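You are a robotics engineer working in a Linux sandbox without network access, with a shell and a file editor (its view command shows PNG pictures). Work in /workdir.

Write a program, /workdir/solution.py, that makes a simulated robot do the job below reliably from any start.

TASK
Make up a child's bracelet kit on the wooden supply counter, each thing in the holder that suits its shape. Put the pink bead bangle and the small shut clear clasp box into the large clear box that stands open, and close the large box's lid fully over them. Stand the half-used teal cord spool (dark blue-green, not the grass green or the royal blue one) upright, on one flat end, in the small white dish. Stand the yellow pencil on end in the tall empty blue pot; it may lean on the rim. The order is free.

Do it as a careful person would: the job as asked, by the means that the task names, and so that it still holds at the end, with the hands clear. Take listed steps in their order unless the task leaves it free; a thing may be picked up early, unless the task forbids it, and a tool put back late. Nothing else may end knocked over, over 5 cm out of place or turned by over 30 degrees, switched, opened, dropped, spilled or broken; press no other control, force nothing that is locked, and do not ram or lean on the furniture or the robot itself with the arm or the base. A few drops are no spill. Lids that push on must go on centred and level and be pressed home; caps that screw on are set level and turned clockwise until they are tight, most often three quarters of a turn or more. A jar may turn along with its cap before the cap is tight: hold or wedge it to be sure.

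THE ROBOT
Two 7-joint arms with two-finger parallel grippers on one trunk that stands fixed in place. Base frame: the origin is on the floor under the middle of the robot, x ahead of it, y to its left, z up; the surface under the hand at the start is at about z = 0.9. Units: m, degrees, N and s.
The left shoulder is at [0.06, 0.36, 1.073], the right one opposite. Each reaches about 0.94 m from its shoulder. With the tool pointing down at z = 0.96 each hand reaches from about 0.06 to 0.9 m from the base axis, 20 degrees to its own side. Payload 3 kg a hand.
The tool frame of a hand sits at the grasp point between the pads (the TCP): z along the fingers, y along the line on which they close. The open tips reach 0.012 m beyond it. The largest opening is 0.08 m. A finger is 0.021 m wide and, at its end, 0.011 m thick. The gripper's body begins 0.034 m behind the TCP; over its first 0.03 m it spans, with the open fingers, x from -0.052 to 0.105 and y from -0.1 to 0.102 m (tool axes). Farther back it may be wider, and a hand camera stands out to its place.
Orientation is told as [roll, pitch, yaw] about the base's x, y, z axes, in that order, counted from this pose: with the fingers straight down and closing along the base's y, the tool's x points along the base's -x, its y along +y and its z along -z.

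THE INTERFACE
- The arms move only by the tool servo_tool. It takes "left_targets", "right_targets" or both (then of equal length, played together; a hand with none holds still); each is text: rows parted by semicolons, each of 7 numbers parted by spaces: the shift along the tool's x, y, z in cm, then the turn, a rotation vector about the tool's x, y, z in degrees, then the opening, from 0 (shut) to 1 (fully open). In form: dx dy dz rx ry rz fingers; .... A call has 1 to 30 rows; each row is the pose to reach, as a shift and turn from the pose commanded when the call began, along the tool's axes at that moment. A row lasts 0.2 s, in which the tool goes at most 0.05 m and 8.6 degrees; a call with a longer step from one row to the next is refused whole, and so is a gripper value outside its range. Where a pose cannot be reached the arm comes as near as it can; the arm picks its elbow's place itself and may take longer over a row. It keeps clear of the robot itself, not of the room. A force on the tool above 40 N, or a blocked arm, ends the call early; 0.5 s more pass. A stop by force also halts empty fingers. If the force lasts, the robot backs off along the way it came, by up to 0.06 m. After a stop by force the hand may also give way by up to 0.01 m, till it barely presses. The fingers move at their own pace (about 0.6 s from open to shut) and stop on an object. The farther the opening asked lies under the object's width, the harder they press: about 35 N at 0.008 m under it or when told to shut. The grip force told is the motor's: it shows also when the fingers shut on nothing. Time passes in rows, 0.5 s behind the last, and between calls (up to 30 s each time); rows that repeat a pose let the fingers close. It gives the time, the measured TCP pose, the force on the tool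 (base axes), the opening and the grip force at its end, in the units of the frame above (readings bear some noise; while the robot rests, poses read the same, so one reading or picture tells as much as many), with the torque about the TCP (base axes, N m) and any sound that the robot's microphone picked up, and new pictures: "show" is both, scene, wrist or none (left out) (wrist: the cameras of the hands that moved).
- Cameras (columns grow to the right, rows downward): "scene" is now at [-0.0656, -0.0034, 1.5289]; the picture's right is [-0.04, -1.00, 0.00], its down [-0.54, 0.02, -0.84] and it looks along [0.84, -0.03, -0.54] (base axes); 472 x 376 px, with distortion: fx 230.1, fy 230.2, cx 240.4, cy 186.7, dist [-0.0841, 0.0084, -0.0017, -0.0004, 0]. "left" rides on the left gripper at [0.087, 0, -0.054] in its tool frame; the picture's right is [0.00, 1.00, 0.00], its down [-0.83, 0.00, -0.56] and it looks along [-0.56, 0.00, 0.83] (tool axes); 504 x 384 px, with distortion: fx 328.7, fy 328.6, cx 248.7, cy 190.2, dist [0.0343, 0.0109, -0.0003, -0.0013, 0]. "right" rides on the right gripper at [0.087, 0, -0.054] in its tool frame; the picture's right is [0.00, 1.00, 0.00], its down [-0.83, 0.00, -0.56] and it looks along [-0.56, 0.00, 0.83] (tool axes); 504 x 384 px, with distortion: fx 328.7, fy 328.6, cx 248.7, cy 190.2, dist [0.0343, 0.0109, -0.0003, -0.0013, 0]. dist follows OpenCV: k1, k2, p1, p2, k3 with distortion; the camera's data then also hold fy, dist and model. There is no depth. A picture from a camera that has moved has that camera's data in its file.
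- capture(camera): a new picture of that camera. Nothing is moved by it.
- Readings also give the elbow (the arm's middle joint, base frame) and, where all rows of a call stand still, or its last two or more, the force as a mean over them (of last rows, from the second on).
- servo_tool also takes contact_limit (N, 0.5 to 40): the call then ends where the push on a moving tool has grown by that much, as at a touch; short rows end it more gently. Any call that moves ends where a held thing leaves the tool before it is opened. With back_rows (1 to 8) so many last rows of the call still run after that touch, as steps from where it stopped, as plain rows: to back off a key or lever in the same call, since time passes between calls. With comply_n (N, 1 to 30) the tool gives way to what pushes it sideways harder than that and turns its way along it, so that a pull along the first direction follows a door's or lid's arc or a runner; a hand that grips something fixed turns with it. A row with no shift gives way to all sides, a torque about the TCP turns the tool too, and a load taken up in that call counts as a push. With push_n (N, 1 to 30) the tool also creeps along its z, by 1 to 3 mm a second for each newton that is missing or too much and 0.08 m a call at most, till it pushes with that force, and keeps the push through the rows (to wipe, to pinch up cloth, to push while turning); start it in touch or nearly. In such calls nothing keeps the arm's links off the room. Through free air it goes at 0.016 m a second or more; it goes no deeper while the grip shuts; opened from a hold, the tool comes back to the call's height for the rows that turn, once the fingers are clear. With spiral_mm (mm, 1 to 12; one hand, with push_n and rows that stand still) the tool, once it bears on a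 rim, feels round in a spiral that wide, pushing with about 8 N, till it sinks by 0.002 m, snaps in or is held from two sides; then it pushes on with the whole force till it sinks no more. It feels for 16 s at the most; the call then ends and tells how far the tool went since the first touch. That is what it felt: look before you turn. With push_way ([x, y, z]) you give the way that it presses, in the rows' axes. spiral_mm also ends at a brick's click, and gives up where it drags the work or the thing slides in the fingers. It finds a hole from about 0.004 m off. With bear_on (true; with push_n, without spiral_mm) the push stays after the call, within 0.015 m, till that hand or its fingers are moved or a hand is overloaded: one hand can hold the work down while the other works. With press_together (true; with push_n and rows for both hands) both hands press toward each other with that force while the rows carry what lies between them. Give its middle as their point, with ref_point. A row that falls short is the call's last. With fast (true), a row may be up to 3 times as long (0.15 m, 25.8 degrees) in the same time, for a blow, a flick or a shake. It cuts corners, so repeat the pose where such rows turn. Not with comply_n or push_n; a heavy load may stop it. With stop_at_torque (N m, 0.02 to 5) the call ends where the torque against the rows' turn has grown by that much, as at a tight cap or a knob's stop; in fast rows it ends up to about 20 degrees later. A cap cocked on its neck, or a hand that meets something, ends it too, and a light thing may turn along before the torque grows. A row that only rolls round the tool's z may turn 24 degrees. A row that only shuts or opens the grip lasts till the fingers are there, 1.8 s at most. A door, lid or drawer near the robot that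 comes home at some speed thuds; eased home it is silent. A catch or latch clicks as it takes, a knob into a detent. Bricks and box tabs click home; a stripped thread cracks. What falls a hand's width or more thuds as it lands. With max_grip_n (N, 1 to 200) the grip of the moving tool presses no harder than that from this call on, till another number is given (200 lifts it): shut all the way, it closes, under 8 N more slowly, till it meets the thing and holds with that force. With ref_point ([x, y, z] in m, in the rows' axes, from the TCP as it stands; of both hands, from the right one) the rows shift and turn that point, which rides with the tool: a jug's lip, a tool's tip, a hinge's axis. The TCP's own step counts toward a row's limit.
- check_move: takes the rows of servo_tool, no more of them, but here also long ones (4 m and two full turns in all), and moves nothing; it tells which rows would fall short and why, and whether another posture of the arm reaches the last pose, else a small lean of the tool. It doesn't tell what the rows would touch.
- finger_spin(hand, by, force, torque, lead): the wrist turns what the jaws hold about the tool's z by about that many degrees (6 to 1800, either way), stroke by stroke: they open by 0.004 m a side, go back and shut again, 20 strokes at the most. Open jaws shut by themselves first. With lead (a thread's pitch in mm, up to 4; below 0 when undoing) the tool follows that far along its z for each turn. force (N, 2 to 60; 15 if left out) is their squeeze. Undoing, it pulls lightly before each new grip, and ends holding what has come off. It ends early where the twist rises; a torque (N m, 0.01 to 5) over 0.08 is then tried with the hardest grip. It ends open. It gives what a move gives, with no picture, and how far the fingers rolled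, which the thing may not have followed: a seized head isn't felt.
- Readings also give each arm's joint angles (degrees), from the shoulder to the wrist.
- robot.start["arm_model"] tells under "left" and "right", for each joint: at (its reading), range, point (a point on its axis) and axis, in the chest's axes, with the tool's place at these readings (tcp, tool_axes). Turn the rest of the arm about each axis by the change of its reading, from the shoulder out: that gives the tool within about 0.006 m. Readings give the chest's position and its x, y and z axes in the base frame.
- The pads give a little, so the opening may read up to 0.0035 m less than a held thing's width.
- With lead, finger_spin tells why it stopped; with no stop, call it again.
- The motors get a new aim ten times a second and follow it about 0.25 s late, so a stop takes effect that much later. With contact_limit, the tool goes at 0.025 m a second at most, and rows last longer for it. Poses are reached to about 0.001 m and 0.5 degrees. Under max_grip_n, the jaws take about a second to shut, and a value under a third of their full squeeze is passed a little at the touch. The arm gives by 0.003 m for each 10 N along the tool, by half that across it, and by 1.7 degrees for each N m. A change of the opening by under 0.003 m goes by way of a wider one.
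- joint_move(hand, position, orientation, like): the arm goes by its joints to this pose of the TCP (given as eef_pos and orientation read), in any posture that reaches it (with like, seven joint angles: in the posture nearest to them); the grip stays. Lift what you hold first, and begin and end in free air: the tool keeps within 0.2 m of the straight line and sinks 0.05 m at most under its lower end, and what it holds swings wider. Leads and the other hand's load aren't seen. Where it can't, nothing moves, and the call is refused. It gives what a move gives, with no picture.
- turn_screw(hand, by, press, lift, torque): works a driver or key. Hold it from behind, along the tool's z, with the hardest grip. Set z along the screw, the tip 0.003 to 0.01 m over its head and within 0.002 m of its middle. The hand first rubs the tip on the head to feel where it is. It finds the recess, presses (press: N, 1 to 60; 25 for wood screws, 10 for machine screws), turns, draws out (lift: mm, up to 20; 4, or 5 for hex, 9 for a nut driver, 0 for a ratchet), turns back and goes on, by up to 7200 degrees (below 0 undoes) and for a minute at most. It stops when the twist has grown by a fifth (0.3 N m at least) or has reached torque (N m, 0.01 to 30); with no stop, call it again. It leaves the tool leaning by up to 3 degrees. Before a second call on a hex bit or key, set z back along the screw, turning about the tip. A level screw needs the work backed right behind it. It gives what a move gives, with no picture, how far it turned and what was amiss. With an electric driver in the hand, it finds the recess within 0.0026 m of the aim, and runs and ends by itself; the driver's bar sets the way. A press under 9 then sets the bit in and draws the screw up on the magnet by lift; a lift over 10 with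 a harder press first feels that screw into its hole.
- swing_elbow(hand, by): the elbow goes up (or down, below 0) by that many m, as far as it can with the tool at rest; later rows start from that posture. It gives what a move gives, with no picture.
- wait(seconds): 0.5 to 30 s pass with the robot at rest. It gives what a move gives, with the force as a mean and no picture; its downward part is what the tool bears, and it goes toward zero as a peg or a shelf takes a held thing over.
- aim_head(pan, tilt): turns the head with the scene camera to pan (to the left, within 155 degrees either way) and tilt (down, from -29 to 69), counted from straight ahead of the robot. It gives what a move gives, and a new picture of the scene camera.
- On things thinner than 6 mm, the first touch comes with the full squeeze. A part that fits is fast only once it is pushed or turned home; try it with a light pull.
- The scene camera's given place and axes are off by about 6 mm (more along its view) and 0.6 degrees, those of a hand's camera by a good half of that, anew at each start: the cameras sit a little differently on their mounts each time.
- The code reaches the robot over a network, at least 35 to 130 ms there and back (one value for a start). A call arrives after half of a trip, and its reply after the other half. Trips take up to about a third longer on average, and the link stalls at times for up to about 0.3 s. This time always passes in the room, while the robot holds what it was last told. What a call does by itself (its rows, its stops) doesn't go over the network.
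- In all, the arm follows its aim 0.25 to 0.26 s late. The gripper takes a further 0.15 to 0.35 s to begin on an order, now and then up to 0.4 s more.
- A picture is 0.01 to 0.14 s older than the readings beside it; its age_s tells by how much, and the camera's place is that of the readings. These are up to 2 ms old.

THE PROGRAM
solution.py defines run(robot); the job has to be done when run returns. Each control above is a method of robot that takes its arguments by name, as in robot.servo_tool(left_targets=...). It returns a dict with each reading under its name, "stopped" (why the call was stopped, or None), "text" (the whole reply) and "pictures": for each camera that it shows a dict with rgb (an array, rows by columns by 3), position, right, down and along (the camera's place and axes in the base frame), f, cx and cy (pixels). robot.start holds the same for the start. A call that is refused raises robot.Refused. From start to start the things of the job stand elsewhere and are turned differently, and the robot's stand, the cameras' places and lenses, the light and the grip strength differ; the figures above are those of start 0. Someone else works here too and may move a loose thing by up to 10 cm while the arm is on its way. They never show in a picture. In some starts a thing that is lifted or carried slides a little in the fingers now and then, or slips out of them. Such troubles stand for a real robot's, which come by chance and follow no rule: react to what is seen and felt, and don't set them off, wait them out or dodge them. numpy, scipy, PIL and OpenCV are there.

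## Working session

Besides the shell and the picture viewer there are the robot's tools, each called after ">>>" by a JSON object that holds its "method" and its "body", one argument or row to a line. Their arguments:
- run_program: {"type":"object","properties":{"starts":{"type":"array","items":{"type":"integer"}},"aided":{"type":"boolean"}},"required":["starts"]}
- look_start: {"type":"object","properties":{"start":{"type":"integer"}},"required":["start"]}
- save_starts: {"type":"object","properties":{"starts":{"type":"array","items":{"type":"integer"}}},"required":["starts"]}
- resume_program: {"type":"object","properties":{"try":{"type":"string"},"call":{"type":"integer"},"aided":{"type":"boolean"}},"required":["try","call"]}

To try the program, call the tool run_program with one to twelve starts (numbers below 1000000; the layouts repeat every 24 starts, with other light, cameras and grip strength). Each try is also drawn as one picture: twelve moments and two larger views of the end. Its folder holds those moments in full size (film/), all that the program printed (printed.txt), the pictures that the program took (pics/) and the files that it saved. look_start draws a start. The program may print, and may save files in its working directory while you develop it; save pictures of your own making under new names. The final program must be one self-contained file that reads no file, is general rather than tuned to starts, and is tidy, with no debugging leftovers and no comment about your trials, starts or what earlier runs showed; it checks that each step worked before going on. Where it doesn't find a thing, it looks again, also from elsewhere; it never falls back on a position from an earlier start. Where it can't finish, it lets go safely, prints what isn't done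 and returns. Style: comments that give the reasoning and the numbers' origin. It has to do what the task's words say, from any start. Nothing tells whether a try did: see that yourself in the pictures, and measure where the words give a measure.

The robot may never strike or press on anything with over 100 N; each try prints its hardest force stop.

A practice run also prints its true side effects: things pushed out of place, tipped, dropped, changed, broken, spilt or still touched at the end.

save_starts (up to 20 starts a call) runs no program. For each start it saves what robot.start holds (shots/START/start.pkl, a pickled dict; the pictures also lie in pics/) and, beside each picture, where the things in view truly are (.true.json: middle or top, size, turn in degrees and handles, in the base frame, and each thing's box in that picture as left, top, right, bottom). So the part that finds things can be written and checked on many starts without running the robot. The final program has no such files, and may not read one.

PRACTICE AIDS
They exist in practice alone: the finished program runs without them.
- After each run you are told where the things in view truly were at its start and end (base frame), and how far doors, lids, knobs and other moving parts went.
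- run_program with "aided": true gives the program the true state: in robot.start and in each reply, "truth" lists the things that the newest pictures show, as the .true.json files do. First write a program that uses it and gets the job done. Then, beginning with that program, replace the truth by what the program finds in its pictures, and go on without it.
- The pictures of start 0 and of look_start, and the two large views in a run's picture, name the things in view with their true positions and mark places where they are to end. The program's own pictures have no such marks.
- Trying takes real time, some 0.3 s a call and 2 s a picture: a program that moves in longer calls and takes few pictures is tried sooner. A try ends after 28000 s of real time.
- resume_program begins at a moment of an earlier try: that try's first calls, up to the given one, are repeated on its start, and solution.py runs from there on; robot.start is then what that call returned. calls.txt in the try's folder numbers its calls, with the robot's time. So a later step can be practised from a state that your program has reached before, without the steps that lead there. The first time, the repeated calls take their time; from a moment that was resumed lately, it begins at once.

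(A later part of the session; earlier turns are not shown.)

View /tmp/m72001.png

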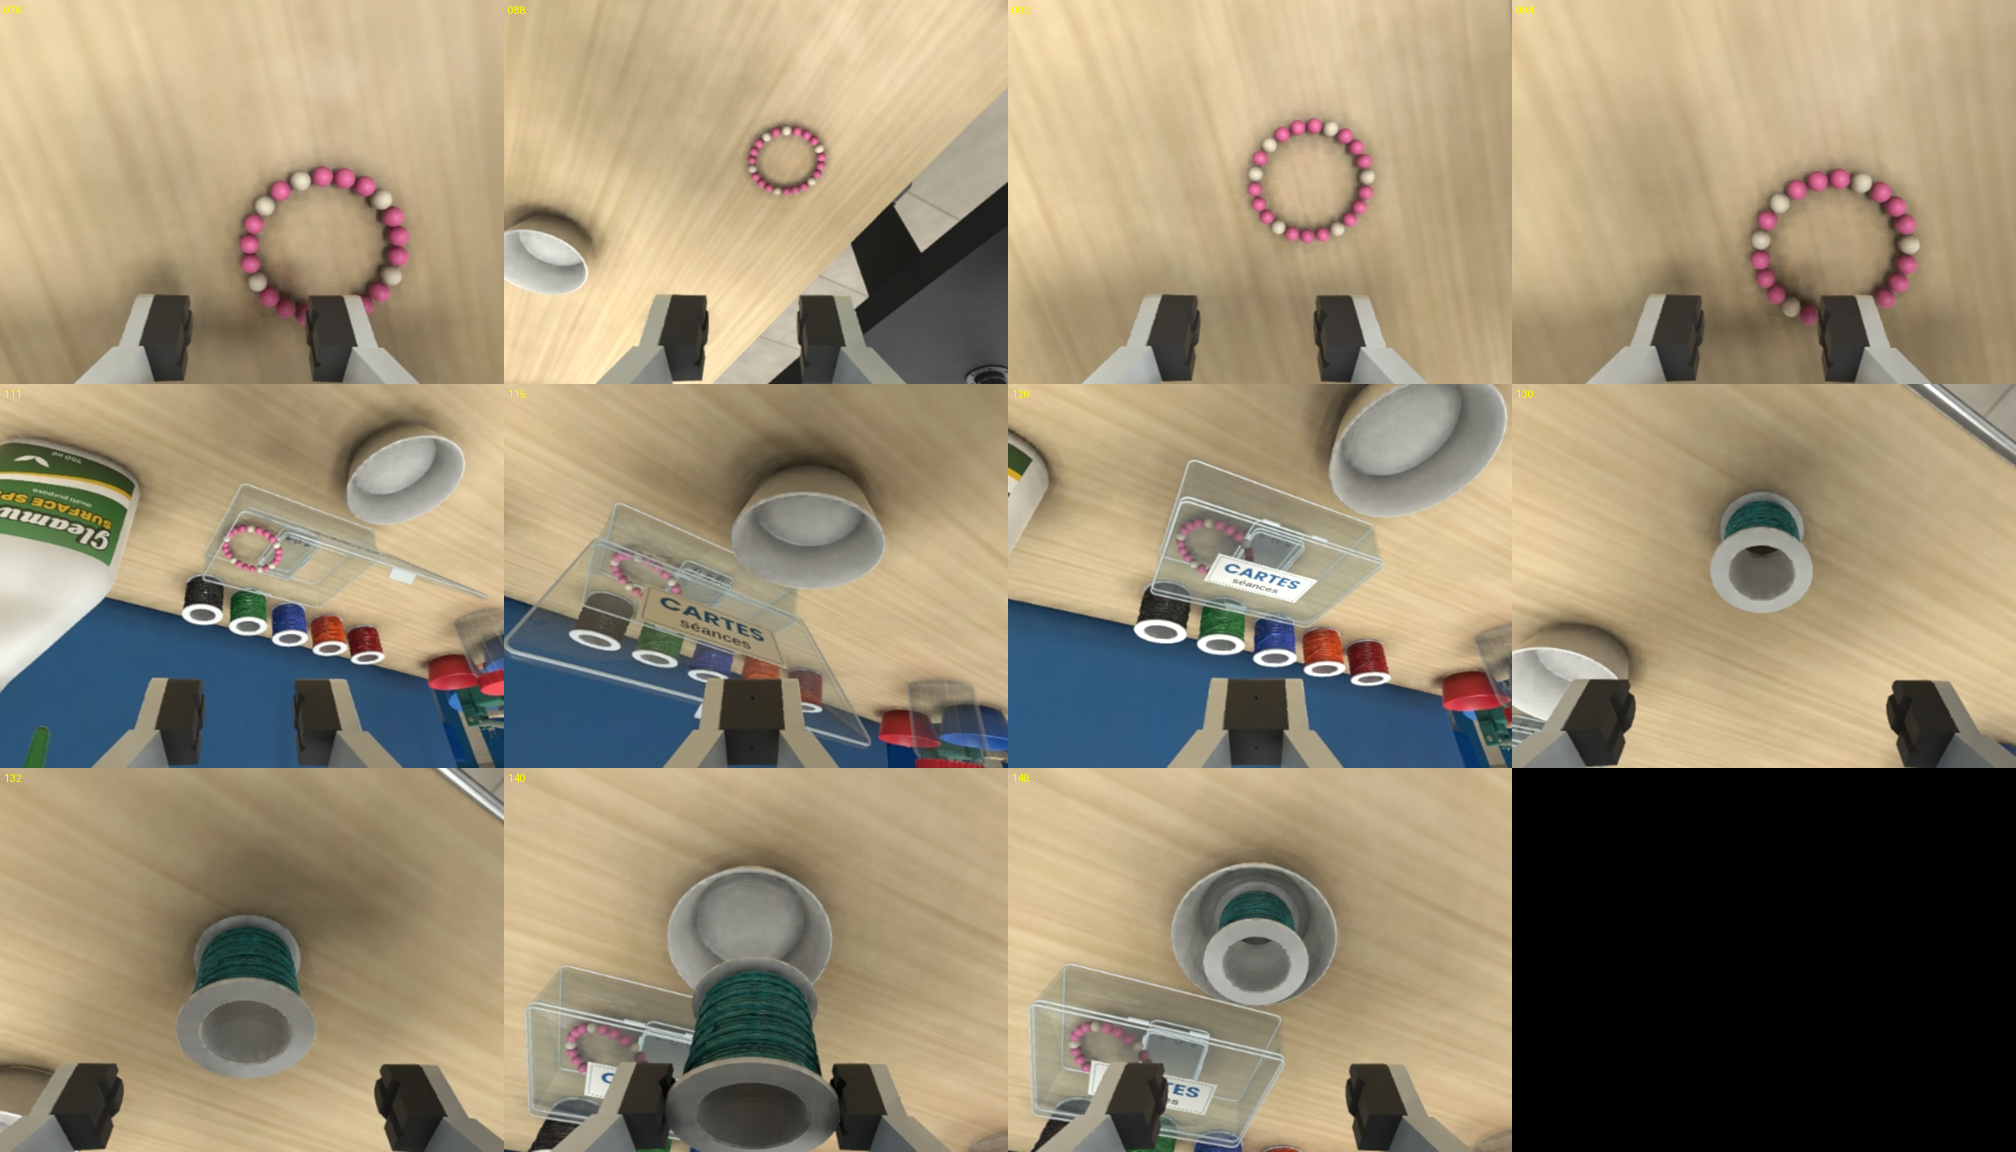

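View /workdir/runs/051_start72006/film.png

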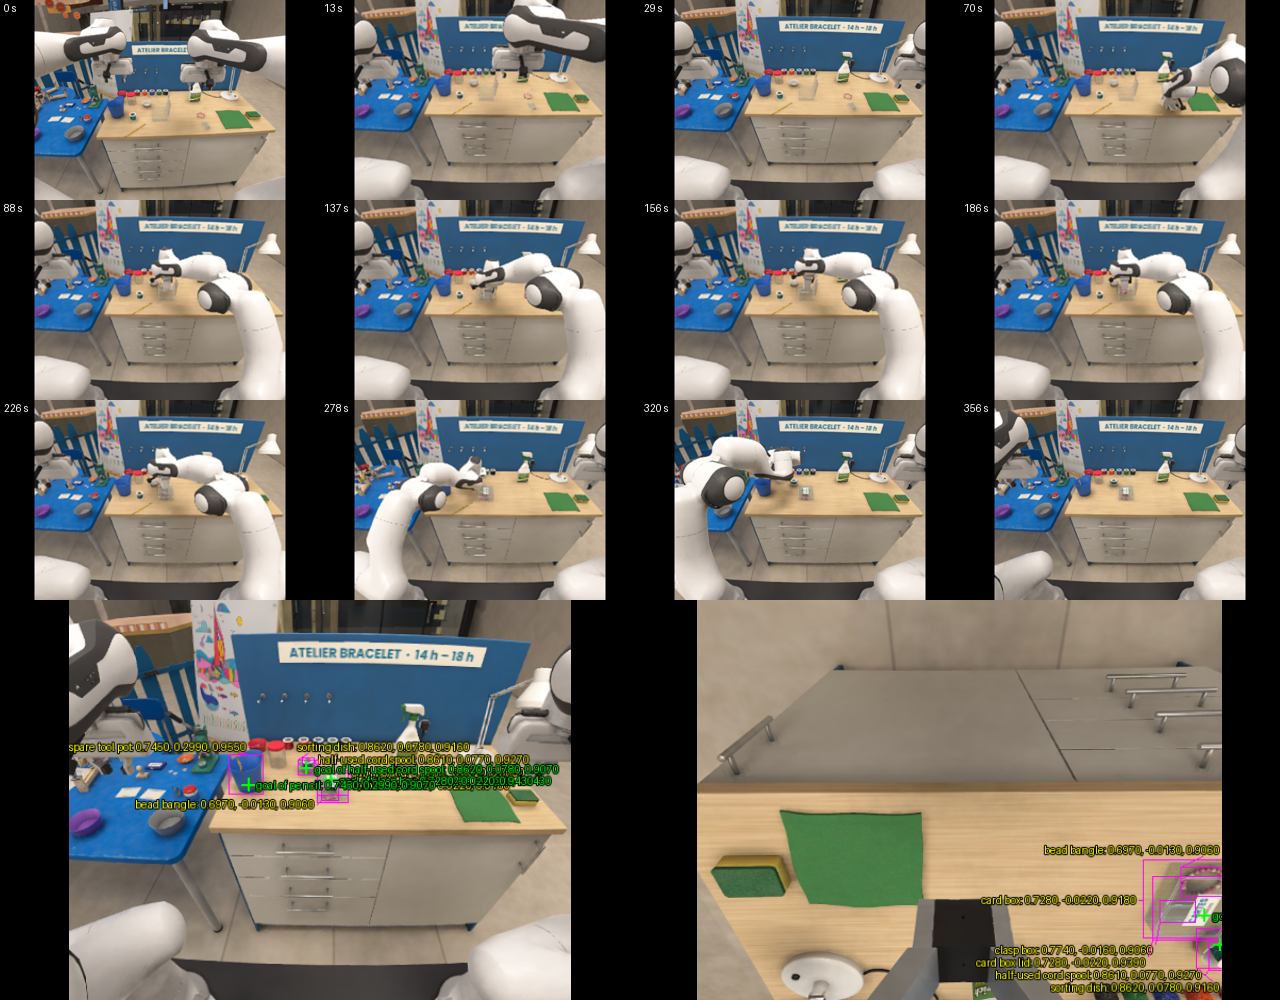

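```bash
cd /workdir; cat src/6_job.py
```

```text
# ------------------------------------------------------------------------------ the job

STEPS = {"clasp": "the clasp box is not in the large box", "bangle": "the bangle is not in the large box",
         "lid": "the large box is not shut", "spool": "the spool does not stand in the dish",
         "pencil": "the pencil does not stand in the pot"}
# From 0.35 m over these places the hands' cameras have the whole counter in view, most of it twice.
SURVEY = {"right": ((0.42, -0.40), (0.55, -0.40), (0.58, -0.14), (0.42, -0.14)),
          "left": ((0.42, 0.30), (0.56, 0.24), (0.46, 0.04))}


class Job:
    """Does the steps, and looks at the outcome of each."""

    def __init__(self, robot):
        self.robot = robot
        self.arms = [Arm(robot, "right"), Arm(robot, "left")]
        self.sight = Sight(robot, self.arms)
        self.planner = Planner(self.sight, self.arms)
        self.at = self.sight.at
        self.turns = itertools.cycle((0, 20, -20))      # each survey looks from other angles
        self.pressed = False                            # the lid was felt to be home

    # ---- moving about

    def travel(self, arm, pose, opening=None):
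        """Goes to a pose by a clear way; tells whether it arrived."""
        way = self.planner.route(arm, pose, opening or 0.0, detours=100)
        return bool(way) and arm.follow(way, opening)

    def withdraw(self, arm):
        """Goes back as it came, out of a tight place, until there is a clear way on."""
        while arm.trail and not self.planner.route(arm, arm.home):
            arm.move([arm.trail.pop()])

    def park(self, arm):
        """Takes the hand back to its own side, clear of the counter."""
        for _ in range(3):
            if apart(arm.aim, arm.home) > 0.03:
                self.withdraw(arm)
                self.travel(arm, arm.home)

    def use(self, arm):
        """Takes the other arm out of this one's way."""
        for other in self.arms:
            if other is not arm:
                self.park(other)

    def first(self, choices):
        """The first (option, way) that the robot's own check lets pass."""
        for option, way in choices:
            self.use(option.arm)
            if option.arm.reaches(way + option.poses[1:]):
                return option, way
        return None, None

    # ---- looking

    def survey(self):
        """Pictures the whole counter with both hands' cameras, and finds all that is on it."""
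        turn, shots = next(self.turns), []
        for arm in self.arms:
            self.use(arm)
            self.withdraw(arm)
            for x, y in SURVEY[arm.side]:
                if self.travel(arm, np.array([x, y, TABLE + 0.35, turn, 0, 0]), OPENING):
                    shots.append(self.sight.shoot(arm))
        for arm in self.arms:
            self.park(arm)
        if shots:
            self.sight.chart(shots)

    def look(self, arm, *names):
        """Renews the places of things from where the hand is; tells whether it saw them all."""
        views = [self.sight.view(self.sight.shoot(arm))]
        return all([self.sight.track(views, name) for name in names])

    def views_of(self, name, arms):
        """Yields ever more views of a thing's last place, each new one from another side."""
        views = []
        for arm in arms:
            # What has been moved may stand anywhere near: straight up is the safe way out.
            raised = shifted(arm.aim, (TABLE + 0.18 - arm.aim[2]) * UP)
            if raised[2] > arm.aim[2] + 0.02 and self.planner.route(arm, raised) and arm.reaches([raised]):
                self.travel(arm, raised)
        for _ in range(3):
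            option, way = self.first(self.planner.lookouts(arms, name, [view.eye for view in views]))
            if option and option.arm.follow(way):
                views.append(self.sight.view(self.sight.shoot(option.arm)))
                yield views

    def seek(self, name, arms):
        """Looks for a thing round its last place; tells whether it was found."""
        return any(self.sight.track(views[-1:], name) or (len(views) > 1 and self.sight.track(views, name))
                   for views in self.views_of(name, arms))

    def locate(self, name):
        """Makes sure of a thing's place, by as wide a search as it takes."""
        for search_again in (False, True, True):
            if search_again and not self.sight.knows(name):
                self.survey()
            if name in self.sight.unsure and name in self.at:
                self.seek(name, self.arms)
        return self.sight.knows(name)

    # ---- picking up

    def choose(self, name):
        """The best plan to bring a thing to its holder; failing that, to a stop on the way."""
        for aside in (False, True):
            for plan, poses in self.planner.transfers(name, aside):
                self.use(plan.arm)
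                if plan.arm.reaches(poses):
                    return plan
        return None

    def pick(self, plan):
        """Grips a thing and lifts it; tells whether it is held."""
        arm, grip, name = plan.arm, plan.grip, plan.grip.hold.name
        planned, cloud, pose = self.at[name], self.planner.cloud([name]), plan.pose
        run_up = plan.start[:3] - plan.pose[:3]
        if not self.travel(arm, plan.start, grip.opening):
            self.sight.unsure.add(name)
            return False
        # Someone may move the thing while the arm is on its way: it is looked at from 8 cm
        # and again with the fingertips just over it.  If it has gone far, the plan is void.
        for distance in (0.03, 0.022):
            there = self.look(arm, name)
            # What cannot be made out from so close by may still show from where the hand came.
            if not there and distance < 0.03:
                there = arm.move([shifted(pose, run_up)], stride=0.02) and self.look(arm, name)
            if not there:
                break
            same = [self.at[name] @ turn for _, turn in likenesses(name)]
            seen = max(same, key=lambda frame: np.trace(frame.axes.T @ planned.axes))
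            if not seen.is_near(planned, 0.015, 12):
                break
            pose = pose_of(seen @ planned.inverse @ frame_of(plan.pose), pose[3])
            if arm.clearance(pose, cloud, grip.opening) < 0.002 or not arm.move([backed(pose, distance)], stride=0.02):
                break
        else:
            if self.take(arm, grip, pose):
                return True
            self.sight.unsure.add(name)
        self.planner.failed.append(pose)
        arm.move([shifted(pose, run_up)], stride=0.02)
        if not self.sight.knows(name):
            self.look(arm, name)
        return False

    def take(self, arm, grip, pose):
        """Goes down the last bit, shuts the fingers and lifts."""
        hold = grip.hold
        # Flat things need the tips right down on the counter, which is felt for.
        met = arm.feel(pose if hold.name == "spool" else backed(pose, -0.006))
        if not met or arm.aim[2] < pose[2] + 0.003:
            if met:
                arm.move([shifted(arm.aim, 0.001 * UP)], rest=0)
            # The thing's height in the hand follows from where the hand has stopped.
            stopped = frame_of(shifted(pose, (arm.aim[2] - pose[2]) * UP))
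            hold = hold._replace(frame=stopped.inverse @ frame_of(pose) @ hold.frame)
            arm.grip(grip.force)
            # The pads give by up to 3.5 mm.
            if abs(arm.width - hold.width) < 0.0045:
                arm.hold = hold
                arm.move([shifted(arm.aim, 0.035 * UP)], stride=0.012)
                return self.still_holds(arm)
            arm.set_fingers(grip.opening)
        return False

    def still_holds(self, arm):
        """The fingers close in where a thing slips out; it is then sought under the hand."""
        hold = arm.hold
        if arm.width < hold.width - 0.005:
            print(f"The {hold.name} slipped out of the fingers.")
            arm.hold = None
            below = arm.tool @ hold.frame
            self.at[hold.name] = step(*below.origin[:2], TABLE, below.yaw * (hold.name in YAWS))
            self.sight.unsure.add(hold.name)
            arm.set_fingers(min(hold.width + 0.02, OPENING))
        return bool(arm.hold)

    # ---- setting down

    def put(self, arm, aside):
        """Brings the held thing to its holder, or to a stop, and lets go of it there."""
        name, checked = arm.hold.name, False
        for attempt in range(10):
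            aside = aside or attempt >= 7 or not self.sight.knows(HOLDER[name])
            option, way = self.first(self.planner.carries(arm, aside))
            if not option:
                if aside:
                    self.withdraw(arm)
                aside = True
                continue
            # The hand only goes down from where it has just seen the holder and its load.
            ready = checked and apart(arm.aim, option.poses[0]) < 0.025
            arrived = arm.move(way, stride=0.02) if ready else arm.follow(way)
            if not self.still_holds(arm):
                return
            checked = arrived and not ready and self.check(arm, aside)
            if arrived and ready and self.land(arm, *option.poses, aside):
                return
            if not self.still_holds(arm):
                return

    def check(self, arm, aside):
        """Looks at the held thing and its holder; tells whether the hand is still over that."""
        name, holder = arm.hold.name, HOLDER[arm.hold.name]
        if name == "pencil":
            # With the hand tipped over, only the head's camera has the pot in view.
            view = self.sight.head_view()
            self.sight.read_hold(arm, view)
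            there = aside or self.sight.watch_pot(view)
        else:
            shot = self.sight.shoot(arm)
            self.sight.read_hold(arm, self.sight.view(shot._replace(load=[])))
            view = self.sight.view(shot)
            # Under a steeply pitched hand the spool hides the dish; the landing is felt for, and seen after.
            there = aside or (name == "spool" and self.sight.hides(view, holder)) or self.sight.track([view], holder)
        if not there:
            self.seek(holder, [arm])
        return there

    def land(self, arm, above, pose, aside):
        """Lowers the held thing till it bears and lets go; tells whether it did."""
        name, holder = arm.hold.name, HOLDER[arm.hold.name]
        way = unit(above[:3] - pose[:3])
        below = shifted(pose, -0.004 * way)
        if name == "pencil" and not aside:
            # Its length under the fingers may be 1 cm less than was seen.
            deeper = shifted(below, -0.012 * UP)
            if arm.clearance(deeper, self.planner.cloud(), arm.width) > 0.003:
                below = deeper
            met = arm.feel(shifted(pose, 0.06 * way))
        else:
            met = not arm.move([shifted(pose, 0.045 * way)], stride=0.02, rest=0)
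        if not met:
            arm.feel(below)
        if arm.width < arm.hold.width - 0.005:
            return False
        # A thing that stops well short of its place has met a rim.
        landed = arm.aim[2] < pose[2] + {"spool": 0.008, "pencil": 0.02}.get(name, 0.022)
        if landed and name == "pencil" and not aside:
            before = self.at[holder]
            landed = self.sight.watch_pot(self.sight.head_view()) and self.at[holder].is_near(before, 0.025, 1)
        if not landed:
            self.planner.failed.append(pose)
            arm.move([above], stride=0.02)
            return False
        arm.move([shifted(arm.aim, 0.001 * UP)], rest=0)
        hold, pose = arm.hold, arm.aim
        arm.set_fingers(min(arm.width + (0.03 if name == "pencil" else 0.008), OPENING))
        arm.hold = None
        left = frame_of(pose) @ hold.frame
        self.sight.unsure.add(name)
        if name == "pencil" and not aside:
            self.at[name] = left
            arm.move([backed(pose, 0.06)], stride=0.015)
        else:
            # A thing that has landed tipped settles flat.
            floor = TABLE + (0 if aside else BOX_FLOOR if holder == "box" else DISH_FLOOR)
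            self.at[name] = step(*left.place(HALF[name][2] * UP)[:2], floor, left.yaw * (name in YAWS))
            arm.move([shifted(pose, 0.022 * UP), above], stride=0.012)
            self.look(arm, *[holder] * (not aside), name)
        self.withdraw(arm)
        return True

    def make_room(self):
        """Slides the clasp box to its end of the large box, so that the bangle lies beside it."""
        if not self.planner.crowds("clasp"):
            return
        option, way = self.first(self.planner.shoves())
        if not option:
            return
        arm, (_, behind, end) = option.arm, option.poses
        if not arm.follow(way):
            return
        arm.set_fingers(0.0)
        before = self.at["clasp"]
        if self.look(arm, "box", "clasp") and self.at["clasp"].is_near(before, 0.004, 5):
            if not arm.feel(behind):
                arm.feel(end, 4.0)
                pushed = unit(end[:3] - behind[:3])
                self.at["clasp"] = step(*pushed * max((arm.aim - behind)[:3] @ pushed - 0.008, 0)) @ before
                arm.move([shifted(arm.aim, -0.008 * pushed)], rest=0)
            arm.move([shifted(arm.aim, 0.06 * UP)], stride=0.02)
            self.look(arm, "box", "clasp")
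        self.withdraw(arm)

    def bring(self, name):
        """Takes a thing to its holder, and again as often as it is seen not to be there."""
        stops = 0
        for _ in range(10):
            if not (self.locate(HOLDER[name]) and self.locate(name)):
                return
            if self.sight.is_in(name) and not self.sight.sticks_out(name):
                return
            if HOLDER[name] == "box" and self.sight.lid < FALLS:
                return                    # nothing goes into a shut box
            if HOLDER[name] == "box" and self.planner.lid_is_in_the_way():
                self.swing_lid(WIDE)
            if name == "bangle":
                self.make_room()
            plan = self.choose(name)
            # If three stops on the way have not helped, it is the holder that cannot be reached.
            if not plan or (plan.aside and stops == 3):
                return
            if self.pick(plan):
                stops += plan.aside
                self.put(plan.arm, plan.aside)
            if plan.arm.hold:
                self.let_go(plan.arm)

    def let_go(self, arm):
        """The last resort with a load: straight down till it bears."""
        lowest = (arm.tool @ arm.hold.frame).place(hull(arm.hold.name))[:, 2].min()
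        pose, name = arm.aim, arm.hold.name
        arm.feel(shifted(pose, (TABLE - lowest) * UP))
        self.at[name] = step(*(arm.tool @ arm.hold.frame).origin[:2], TABLE)
        self.sight.unsure.add(name)
        arm.set_fingers(min(arm.width + 0.01, OPENING))
        arm.hold = None
        arm.move([pose], stride=0.02)

    # ---- the lid

    def lid_is_there(self, arm):
        """Whether the hand's camera shows the lid, or else its box, where it was last seen."""
        views, box, lid = [self.sight.view(self.sight.shoot(arm))], self.at["box"], self.sight.lid
        if self.sight.read_lid(views) and abs(self.sight.lid - lid) < 5:
            return True
        # From so close by, the lid's angle may read 10 degrees off.
        return abs(self.sight.lid - lid) < 15 and self.sight.track(views, "box") and self.at["box"].is_near(box, 0.008, 5)

    def swing_lid(self, angle):
        """Pushes the lid to an angle, and a shut one home; tells whether there was a way to try."""
        option, way = self.first(self.planner.swings(angle))
        if not option:
            return False
        arm, (_, beside, *arc) = option.arm, option.poses
        # The lid yields to under 1 N; 5 N mean that something else is in the way.
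        ready = arm.follow(way, OPENING * (angle == AJAR)) and self.lid_is_there(arm)
        done = ready and not arm.feel(beside) and arm.move(arc, stride=0.005, rest=0, contact_limit=5.0)
        if done and angle > SHUT:
            self.sight.lid = angle
        elif done:
            met = arm.feel(shifted(arm.aim, -0.04 * UP), 6.0)
            gap = arm.tool.place(corners(*hand_boxes(0.0)[0]))[:, 2].min() - TABLE - BOX[2] - LID_T
            # Fingers that sink into the box have missed the lid.
            self.sight.lid = angle if met and gap > -0.005 else max(self.sight.lid, 90)
            done = self.pressed = met and abs(gap) < 0.005
        if not done:
            self.planner.failed.append(beside)
        arm.move([backed(arm.aim, 0.04)], stride=0.015)
        for views in self.views_of("box", [arm]):
            if self.sight.read_lid(views[-1:]) or (self.sight.track(views[-1:], "box") and self.sight.read_lid(views[-1:])):
                break
        return True

    def shut_lid(self):
        """Shuts the large box, once both things are in it, till it is felt and seen to be shut."""
        for _ in range(5):
            if self.is_done("lid") or not (self.is_done("clasp") and self.is_done("bangle") and self.locate("box")):
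                return
            # A lid that stands at the edge of the arm's reach is first drawn nearer.
            if not (self.swing_lid(min(self.sight.lid, SHUT)) or (self.sight.lid > AJAR + 10 and self.swing_lid(AJAR))):
                return

    # ---- all of it

    def is_done(self, step_name):
        if step_name == "lid":
            return self.pressed and self.sight.lid < 8
        return self.sight.is_in(step_name)

    def work(self):
        # Tilted 40 degrees, the head has the counter in the middle of its view.
        self.robot.aim_head(pan=0, tilt=40)
        self.survey()
        # What could not be done may be possible once the other things are out of the way.
        for name in list(STEPS) * 2:
            try:
                self.shut_lid() if name == "lid" else self.bring(name)
            except self.robot.Refused as refusal:
                print(f"A move was refused: {refusal}")
                for arm in self.arms:
                    if arm.hold:
                        self.let_go(arm)
        for arm in self.arms:
            self.park(arm)
        missing = [text for name, text in STEPS.items() if not self.is_done(name)]
        print("Not done: " + "; ".join(missing) + "." if missing else "The kit is made up.")


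def run(robot):
    Job(robot).work()
```

```bash
cd /workdir; cat src/3_arm.py; cat dev/build.sh
```

```text
# ------------------------------------------------------------------------------ the arm

# What a hand holds: the thing's own frame in the tool's frame, and its width between the pads.
Hold = namedtuple("Hold", "name frame width")


def hand_boxes(width):
    """The hand as boxes (low corner, high corner) in the tool's frame, the fingers first.

    Measured on side views: a finger is 12 mm thick over its pad and 26 mm at its root.
    """
    tip, root = width / 2 + 0.012, width / 2 + 0.026
    return np.array([[[-0.0105, -tip, -0.010], [0.0105, tip, TIP]],
                     [[-0.012, -root, -0.034], [0.012, root, -0.014]],
                     [[-0.024, -0.104, -0.125], [0.024, 0.104, -0.034]],     # body
                     [[-0.053, -0.020, -0.085], [0.0, 0.020, -0.042]],       # block on its back
                     [[0.0, -0.016, -0.100], [0.112, 0.016, -0.042]],        # camera and stalk
                     [[-0.040, -0.095, -0.160], [0.040, 0.095, -0.112]]])    # wrist's buttons


class Arm:
    """One arm: a rough model to rank poses by, and the calls that move it."""

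    def __init__(self, robot, side):
        self.robot, self.side = robot, side
        model = robot.start["arm_model"][side]
        joints, tcp = np.array(model["point"]), np.array(model["tcp"])
        along = np.array(model["tool_axes"])[2]
        self.shoulder = joints[0] + robot.start["chest position"]
        self.upper = np.linalg.norm(joints[3] - joints[0])
        self.fore = np.linalg.norm(joints[5] - joints[3])
        self.length = (tcp - joints[5]) @ along
        self.offset = np.linalg.norm(tcp - joints[5] - self.length * along)
        # The last joint's range, as the hand's yaw counted from the arm's own heading.
        self.twists = sorted(-np.sign(np.dot(model["axis"][6], along)) * np.array(model["range"][6]))
        self.home = np.array([0.34, np.copysign(0.42, self.shoulder[1]), TABLE + 0.35, 0, 0, 0])
        self.reading = robot.start
        self.aim = self.measured(0.0)            # the commanded pose, which rows count from
        self.opening = self.width
        self.hold = None
        self.trail = []                          # the way by which it last came

    # ---- model

    def heading(self, point):
        return np.degrees(np.arctan2(point[1] - self.shoulder[1], point[0] - self.shoulder[0]))

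    def poses(self, tool):
        """The poses for this frame of the tool: near the wrist's stops there are two."""
        pose = pose_of(tool, self.heading(tool.origin) + np.mean(self.twists))
        twist = pose[3] - self.heading(tool.origin)
        turns = [t for t in (0, 360, -360) if self.twists[0] - 30 < twist + t < self.twists[1] + 30]
        return [pose + [0, 0, 0, t, 0, 0] for t in turns]

    def skeleton(self, pose):
        """With the elbow up: the wrist's two joints, the elbow, the forearm's axis, spare reach."""
        z = axes(pose)[:, 2]
        head = pose[:3] - self.length * z
        forearm = unit(head - self.shoulder)
        for _ in range(2):
            wrist = head - self.offset * unit(forearm - (forearm @ z) * z)
            span = np.linalg.norm(wrist - self.shoulder)
            out = (wrist - self.shoulder) / span
            up = unit(UP - out[2] * out)
            a = (span ** 2 + self.upper ** 2 - self.fore ** 2) / (2 * span)
            elbow = self.shoulder + a * out + np.sqrt(max(self.upper ** 2 - a * a, 0)) * up
            # The elbow sits off the forearm's axis, which so points 12 degrees lower.
            chord = unit(wrist - elbow)
            forearm = unit(chord - 0.21 * unit(up - (up @ chord) * chord))
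        return head, wrist, elbow, forearm, self.upper + self.fore - span

    def strain(self, pose):
        """0 for an easy pose with the hand upright, more near the limits, infinite beyond them."""
        head, wrist, _, forearm, spare = self.skeleton(pose)
        tool, out = axes(pose), head - wrist
        twist = np.degrees(np.arctan2(-out @ tool[:, 1], -out @ tool[:, 0]))
        rough = pose[3] - self.heading(pose)
        twist = rough + wrap(twist - rough)
        over = max(self.twists[0] - twist, twist - self.twists[1])
        bend = np.degrees(np.arccos(np.clip(forearm @ tool[:, 2], -1, 1)))
        # A swing of the elbow makes up for some 25 degrees beyond the last joint's stop;
        # a wrist that is nearly straight would have to flip.
        if not 0.003 < spare < 0.45 or over > 25 or bend < 15:
            return np.inf
        return (2 * max(0, 1 - spare / 0.04) ** 2 + max(0, over + 15) / 15 + max(0, 40 - bend) / 25
                + np.hypot(*pose[4:]) / 60)

    def bars(self, pose):
        """The links as round bars; the forearm carries its wrist by a blade on its inner side."""
        head, wrist, elbow, forearm, _ = self.skeleton(pose)
        z = axes(pose)[:, 2]
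        side = np.copysign(0.075, -self.shoulder[1]) * unit(np.cross(forearm, z))
        return [(pose[:3] - 0.15 * z, pose[:3] - 0.25 * z, 0.048), (head, wrist, 0.056), (wrist, elbow, 0.06),
                (wrist + side, wrist + side - 0.2 * forearm, 0.05)]

    def clearance(self, pose, cloud, width, hold=None, fingers=True):
        """The least distance of hand, wrist, forearm and held thing from a cloud of points.

        The counter counts too, for all but the fingers, which have to touch it.
        """
        tool, boxes = frame_of(pose), hand_boxes(width)
        middle, half = boxes.mean(1), (boxes[:, 1] - boxes[:, 0]) / 2
        heights = pose[2] + middle @ tool.axes[2] - half @ np.abs(tool.axes[2]) - TABLE
        least = heights[2:].min() if heights[0] > -0.002 else heights[0]
        if hold:
            least = min(least, (tool @ hold.frame).place(hull(hold.name))[:, 2].min() - TABLE)
        local = tool.local(cloud)
        local = local[np.einsum("ij,ij->i", local, local) < 0.25 ** 2]
        if len(local):
            first = 0 if fingers else 2
            gaps = np.maximum(np.abs(local[:, None] - middle[first:]) - half[first:], 0)
            least = min(least, np.sqrt(np.einsum("ijk,ijk->ij", gaps, gaps).min()))
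            if hold:
                offsets = np.abs(hold.frame.local(local) - HALF[hold.name] * UP)
                if hold.name in ROUND:
                    offsets[:, 0], offsets[:, 1] = np.hypot(offsets[:, 0], offsets[:, 1]), 0
                gaps = np.maximum(offsets - HALF[hold.name], 0)
                least = min(least, np.sqrt(np.einsum("ij,ij->i", gaps, gaps).min()))
        bars = self.bars(pose)
        tall = cloud[cloud[:, 2] > min(bars[0][0][2], bars[1][1][2]) - 0.11]
        for a, b, radius in bars:
            least = min(least, min(a[2], b[2]) - radius - TABLE)
            if len(tall):
                d = tall - a
                d = d - np.clip(d @ (b - a) / ((b - a) @ (b - a)), 0, 1)[:, None] * (b - a)
                least = min(least, np.sqrt(np.einsum("ij,ij->i", d, d).min()) - radius)
        return least

    def fingers(self):
        """The bodies that the hand's own camera cannot see through."""
        half = self.width / 2
        tip = corners((-0.0105, half - 0.002, -0.012), (0.007, half + 0.015, TIP))
        stem = np.vstack([corners((-0.0105, half + 0.008, -0.012), (0.007, half + 0.017, 0)),
                          corners((-0.012, half + 0.012, -0.04), (0.009, half + 0.03, -0.034))])
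        return [self.tool.place(body * [1, side, 1]) for body in (tip, stem) for side in (1, -1)]

    def bodies(self):
        """The bodies that the head's camera cannot see through."""
        ball = corners((-0.8,) * 3, (0.8,) * 3)
        return ([self.tool.place(corners(*box)) for box in hand_boxes(self.width)]
                + [np.vstack([a + radius * ball, b + radius * ball]) for a, b, radius in self.bars(self.aim)])

    # ---- readings and moves

    @property
    def width(self):
        return self.reading[self.side + "_grip_width"]

    @property
    def tool(self):
        turn = Rotation.from_euler("xyz", self.reading[self.side + "_orientation"], degrees=True)
        return Frame(np.array(self.reading[self.side + "_eef_pos"]), turn.as_matrix() @ DOWN)

    def measured(self, near_yaw):
        return pose_of(self.tool, near_yaw)

    def rows(self, poses):
        """The targets' text for these poses, counted from the commanded one."""
        start, turn, rows = frame_of(self.aim), np.zeros(3), []
        for pose in poses:
            # Past half a turn the vector has to grow on, not flip to the short way round.
            short = rotvec(start.axes.T @ axes(pose))
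            turn = min(short, short - 360 * unit(short), key=lambda v, last=turn: np.linalg.norm(v - last))
            rows.append([*(100 * start.local(pose[:3])), *turn, np.clip(self.opening / OPENING, 0, 1)])
        return {self.side + "_targets": "; ".join(" ".join(f"{v:.3f}" for v in row) for row in rows)}

    def reaches(self, poses):
        """Whether the robot's own check lets the arm run through these poses."""
        rows = [p for a, b in zip([self.aim] + poses, poses) for p in blend(a, b, 0.5, 45)]
        if len(rows) > 30:
            rows = [rows[i] for i in np.linspace(0, len(rows) - 1, 30).round().astype(int)]
        try:
            return "every row is in reach" in self.robot.check_move(**self.rows(rows))["text"]
        except self.robot.Refused:
            return False

    def move(self, poses, opening=None, stride=0.03, rest=1, **options):
        """Runs through the poses; tells whether it got to the last one.

        The arm follows 0.25 s late, so each pose is given twice, lest the corner be cut.
        """
        if opening is not None:
            self.opening = opening
        rows = []
        for a, b in zip([self.aim] + poses, poses):
            rows += blend(a, b, stride, 7.5) + [b]
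        rows = rows[:-1] + rows[-1:] * rest
        # 22 rows stay under half a turn; a touch is best felt for in one call of up to 30.
        calls = int(np.ceil(len(rows) / (30 if "contact_limit" in options else 22)))
        for part in np.array_split(np.array(rows), calls):
            self.reading = self.robot.servo_tool(**self.rows(part), **options)
            if self.reading["stopped"] or "out of reach" in self.reading["text"]:
                nearest = min([self.aim, *part], key=lambda pose: apart(self.measured(pose[3]), pose))
                self.aim = self.measured(nearest[3])
                return False
            # Readings scatter by 1 mm round the commanded pose: going half the way to
            # them keeps our count of it from drifting, without taking on their noise.
            self.aim = (part[-1] + self.measured(part[-1][3])) / 2
        return True

    def follow(self, way, opening=None):
        """Runs along a planned way, more gently with a load."""
        self.trail = [self.aim] + way[:-1]
        return self.move(way, opening, 0.025 if self.hold else 0.035)

    def feel(self, pose, force=3.0):
        """Creeps toward a pose; tells whether it met something on the way.

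        The knock at a touch grows with the speed: it goes as slowly as one call allows.
        """
        stride = np.clip(np.linalg.norm(pose[:3] - self.aim[:3]) / 29, 0.0015, 0.003)
        self.move([pose], stride=stride, rest=0, contact_limit=force)
        return bool(self.reading["stopped"])

    def grip(self, force):
        """Shuts in place; under a force limit the jaws need up to 1.4 s."""
        self.move([self.aim], 0.0, rest=7, max_grip_n=force)

    def set_fingers(self, opening):
        """Brings the empty fingers to an opening in place, and waits till they are there."""
        for _ in range(3):
            self.move([self.aim], opening, rest=3, max_grip_n=200)
            if abs(self.width - opening) < 0.003:
                break
cd /workdir
cat src/[1-6]*.py > solution.py
if [ "$1" = dev ]; then cat dev/patch.py >> solution.py; echo "ONLY='$2'; FAULT='$3'" >> solution.py; fi
python3 -c "import ast;ast.parse(open('solution.py').read())"
```

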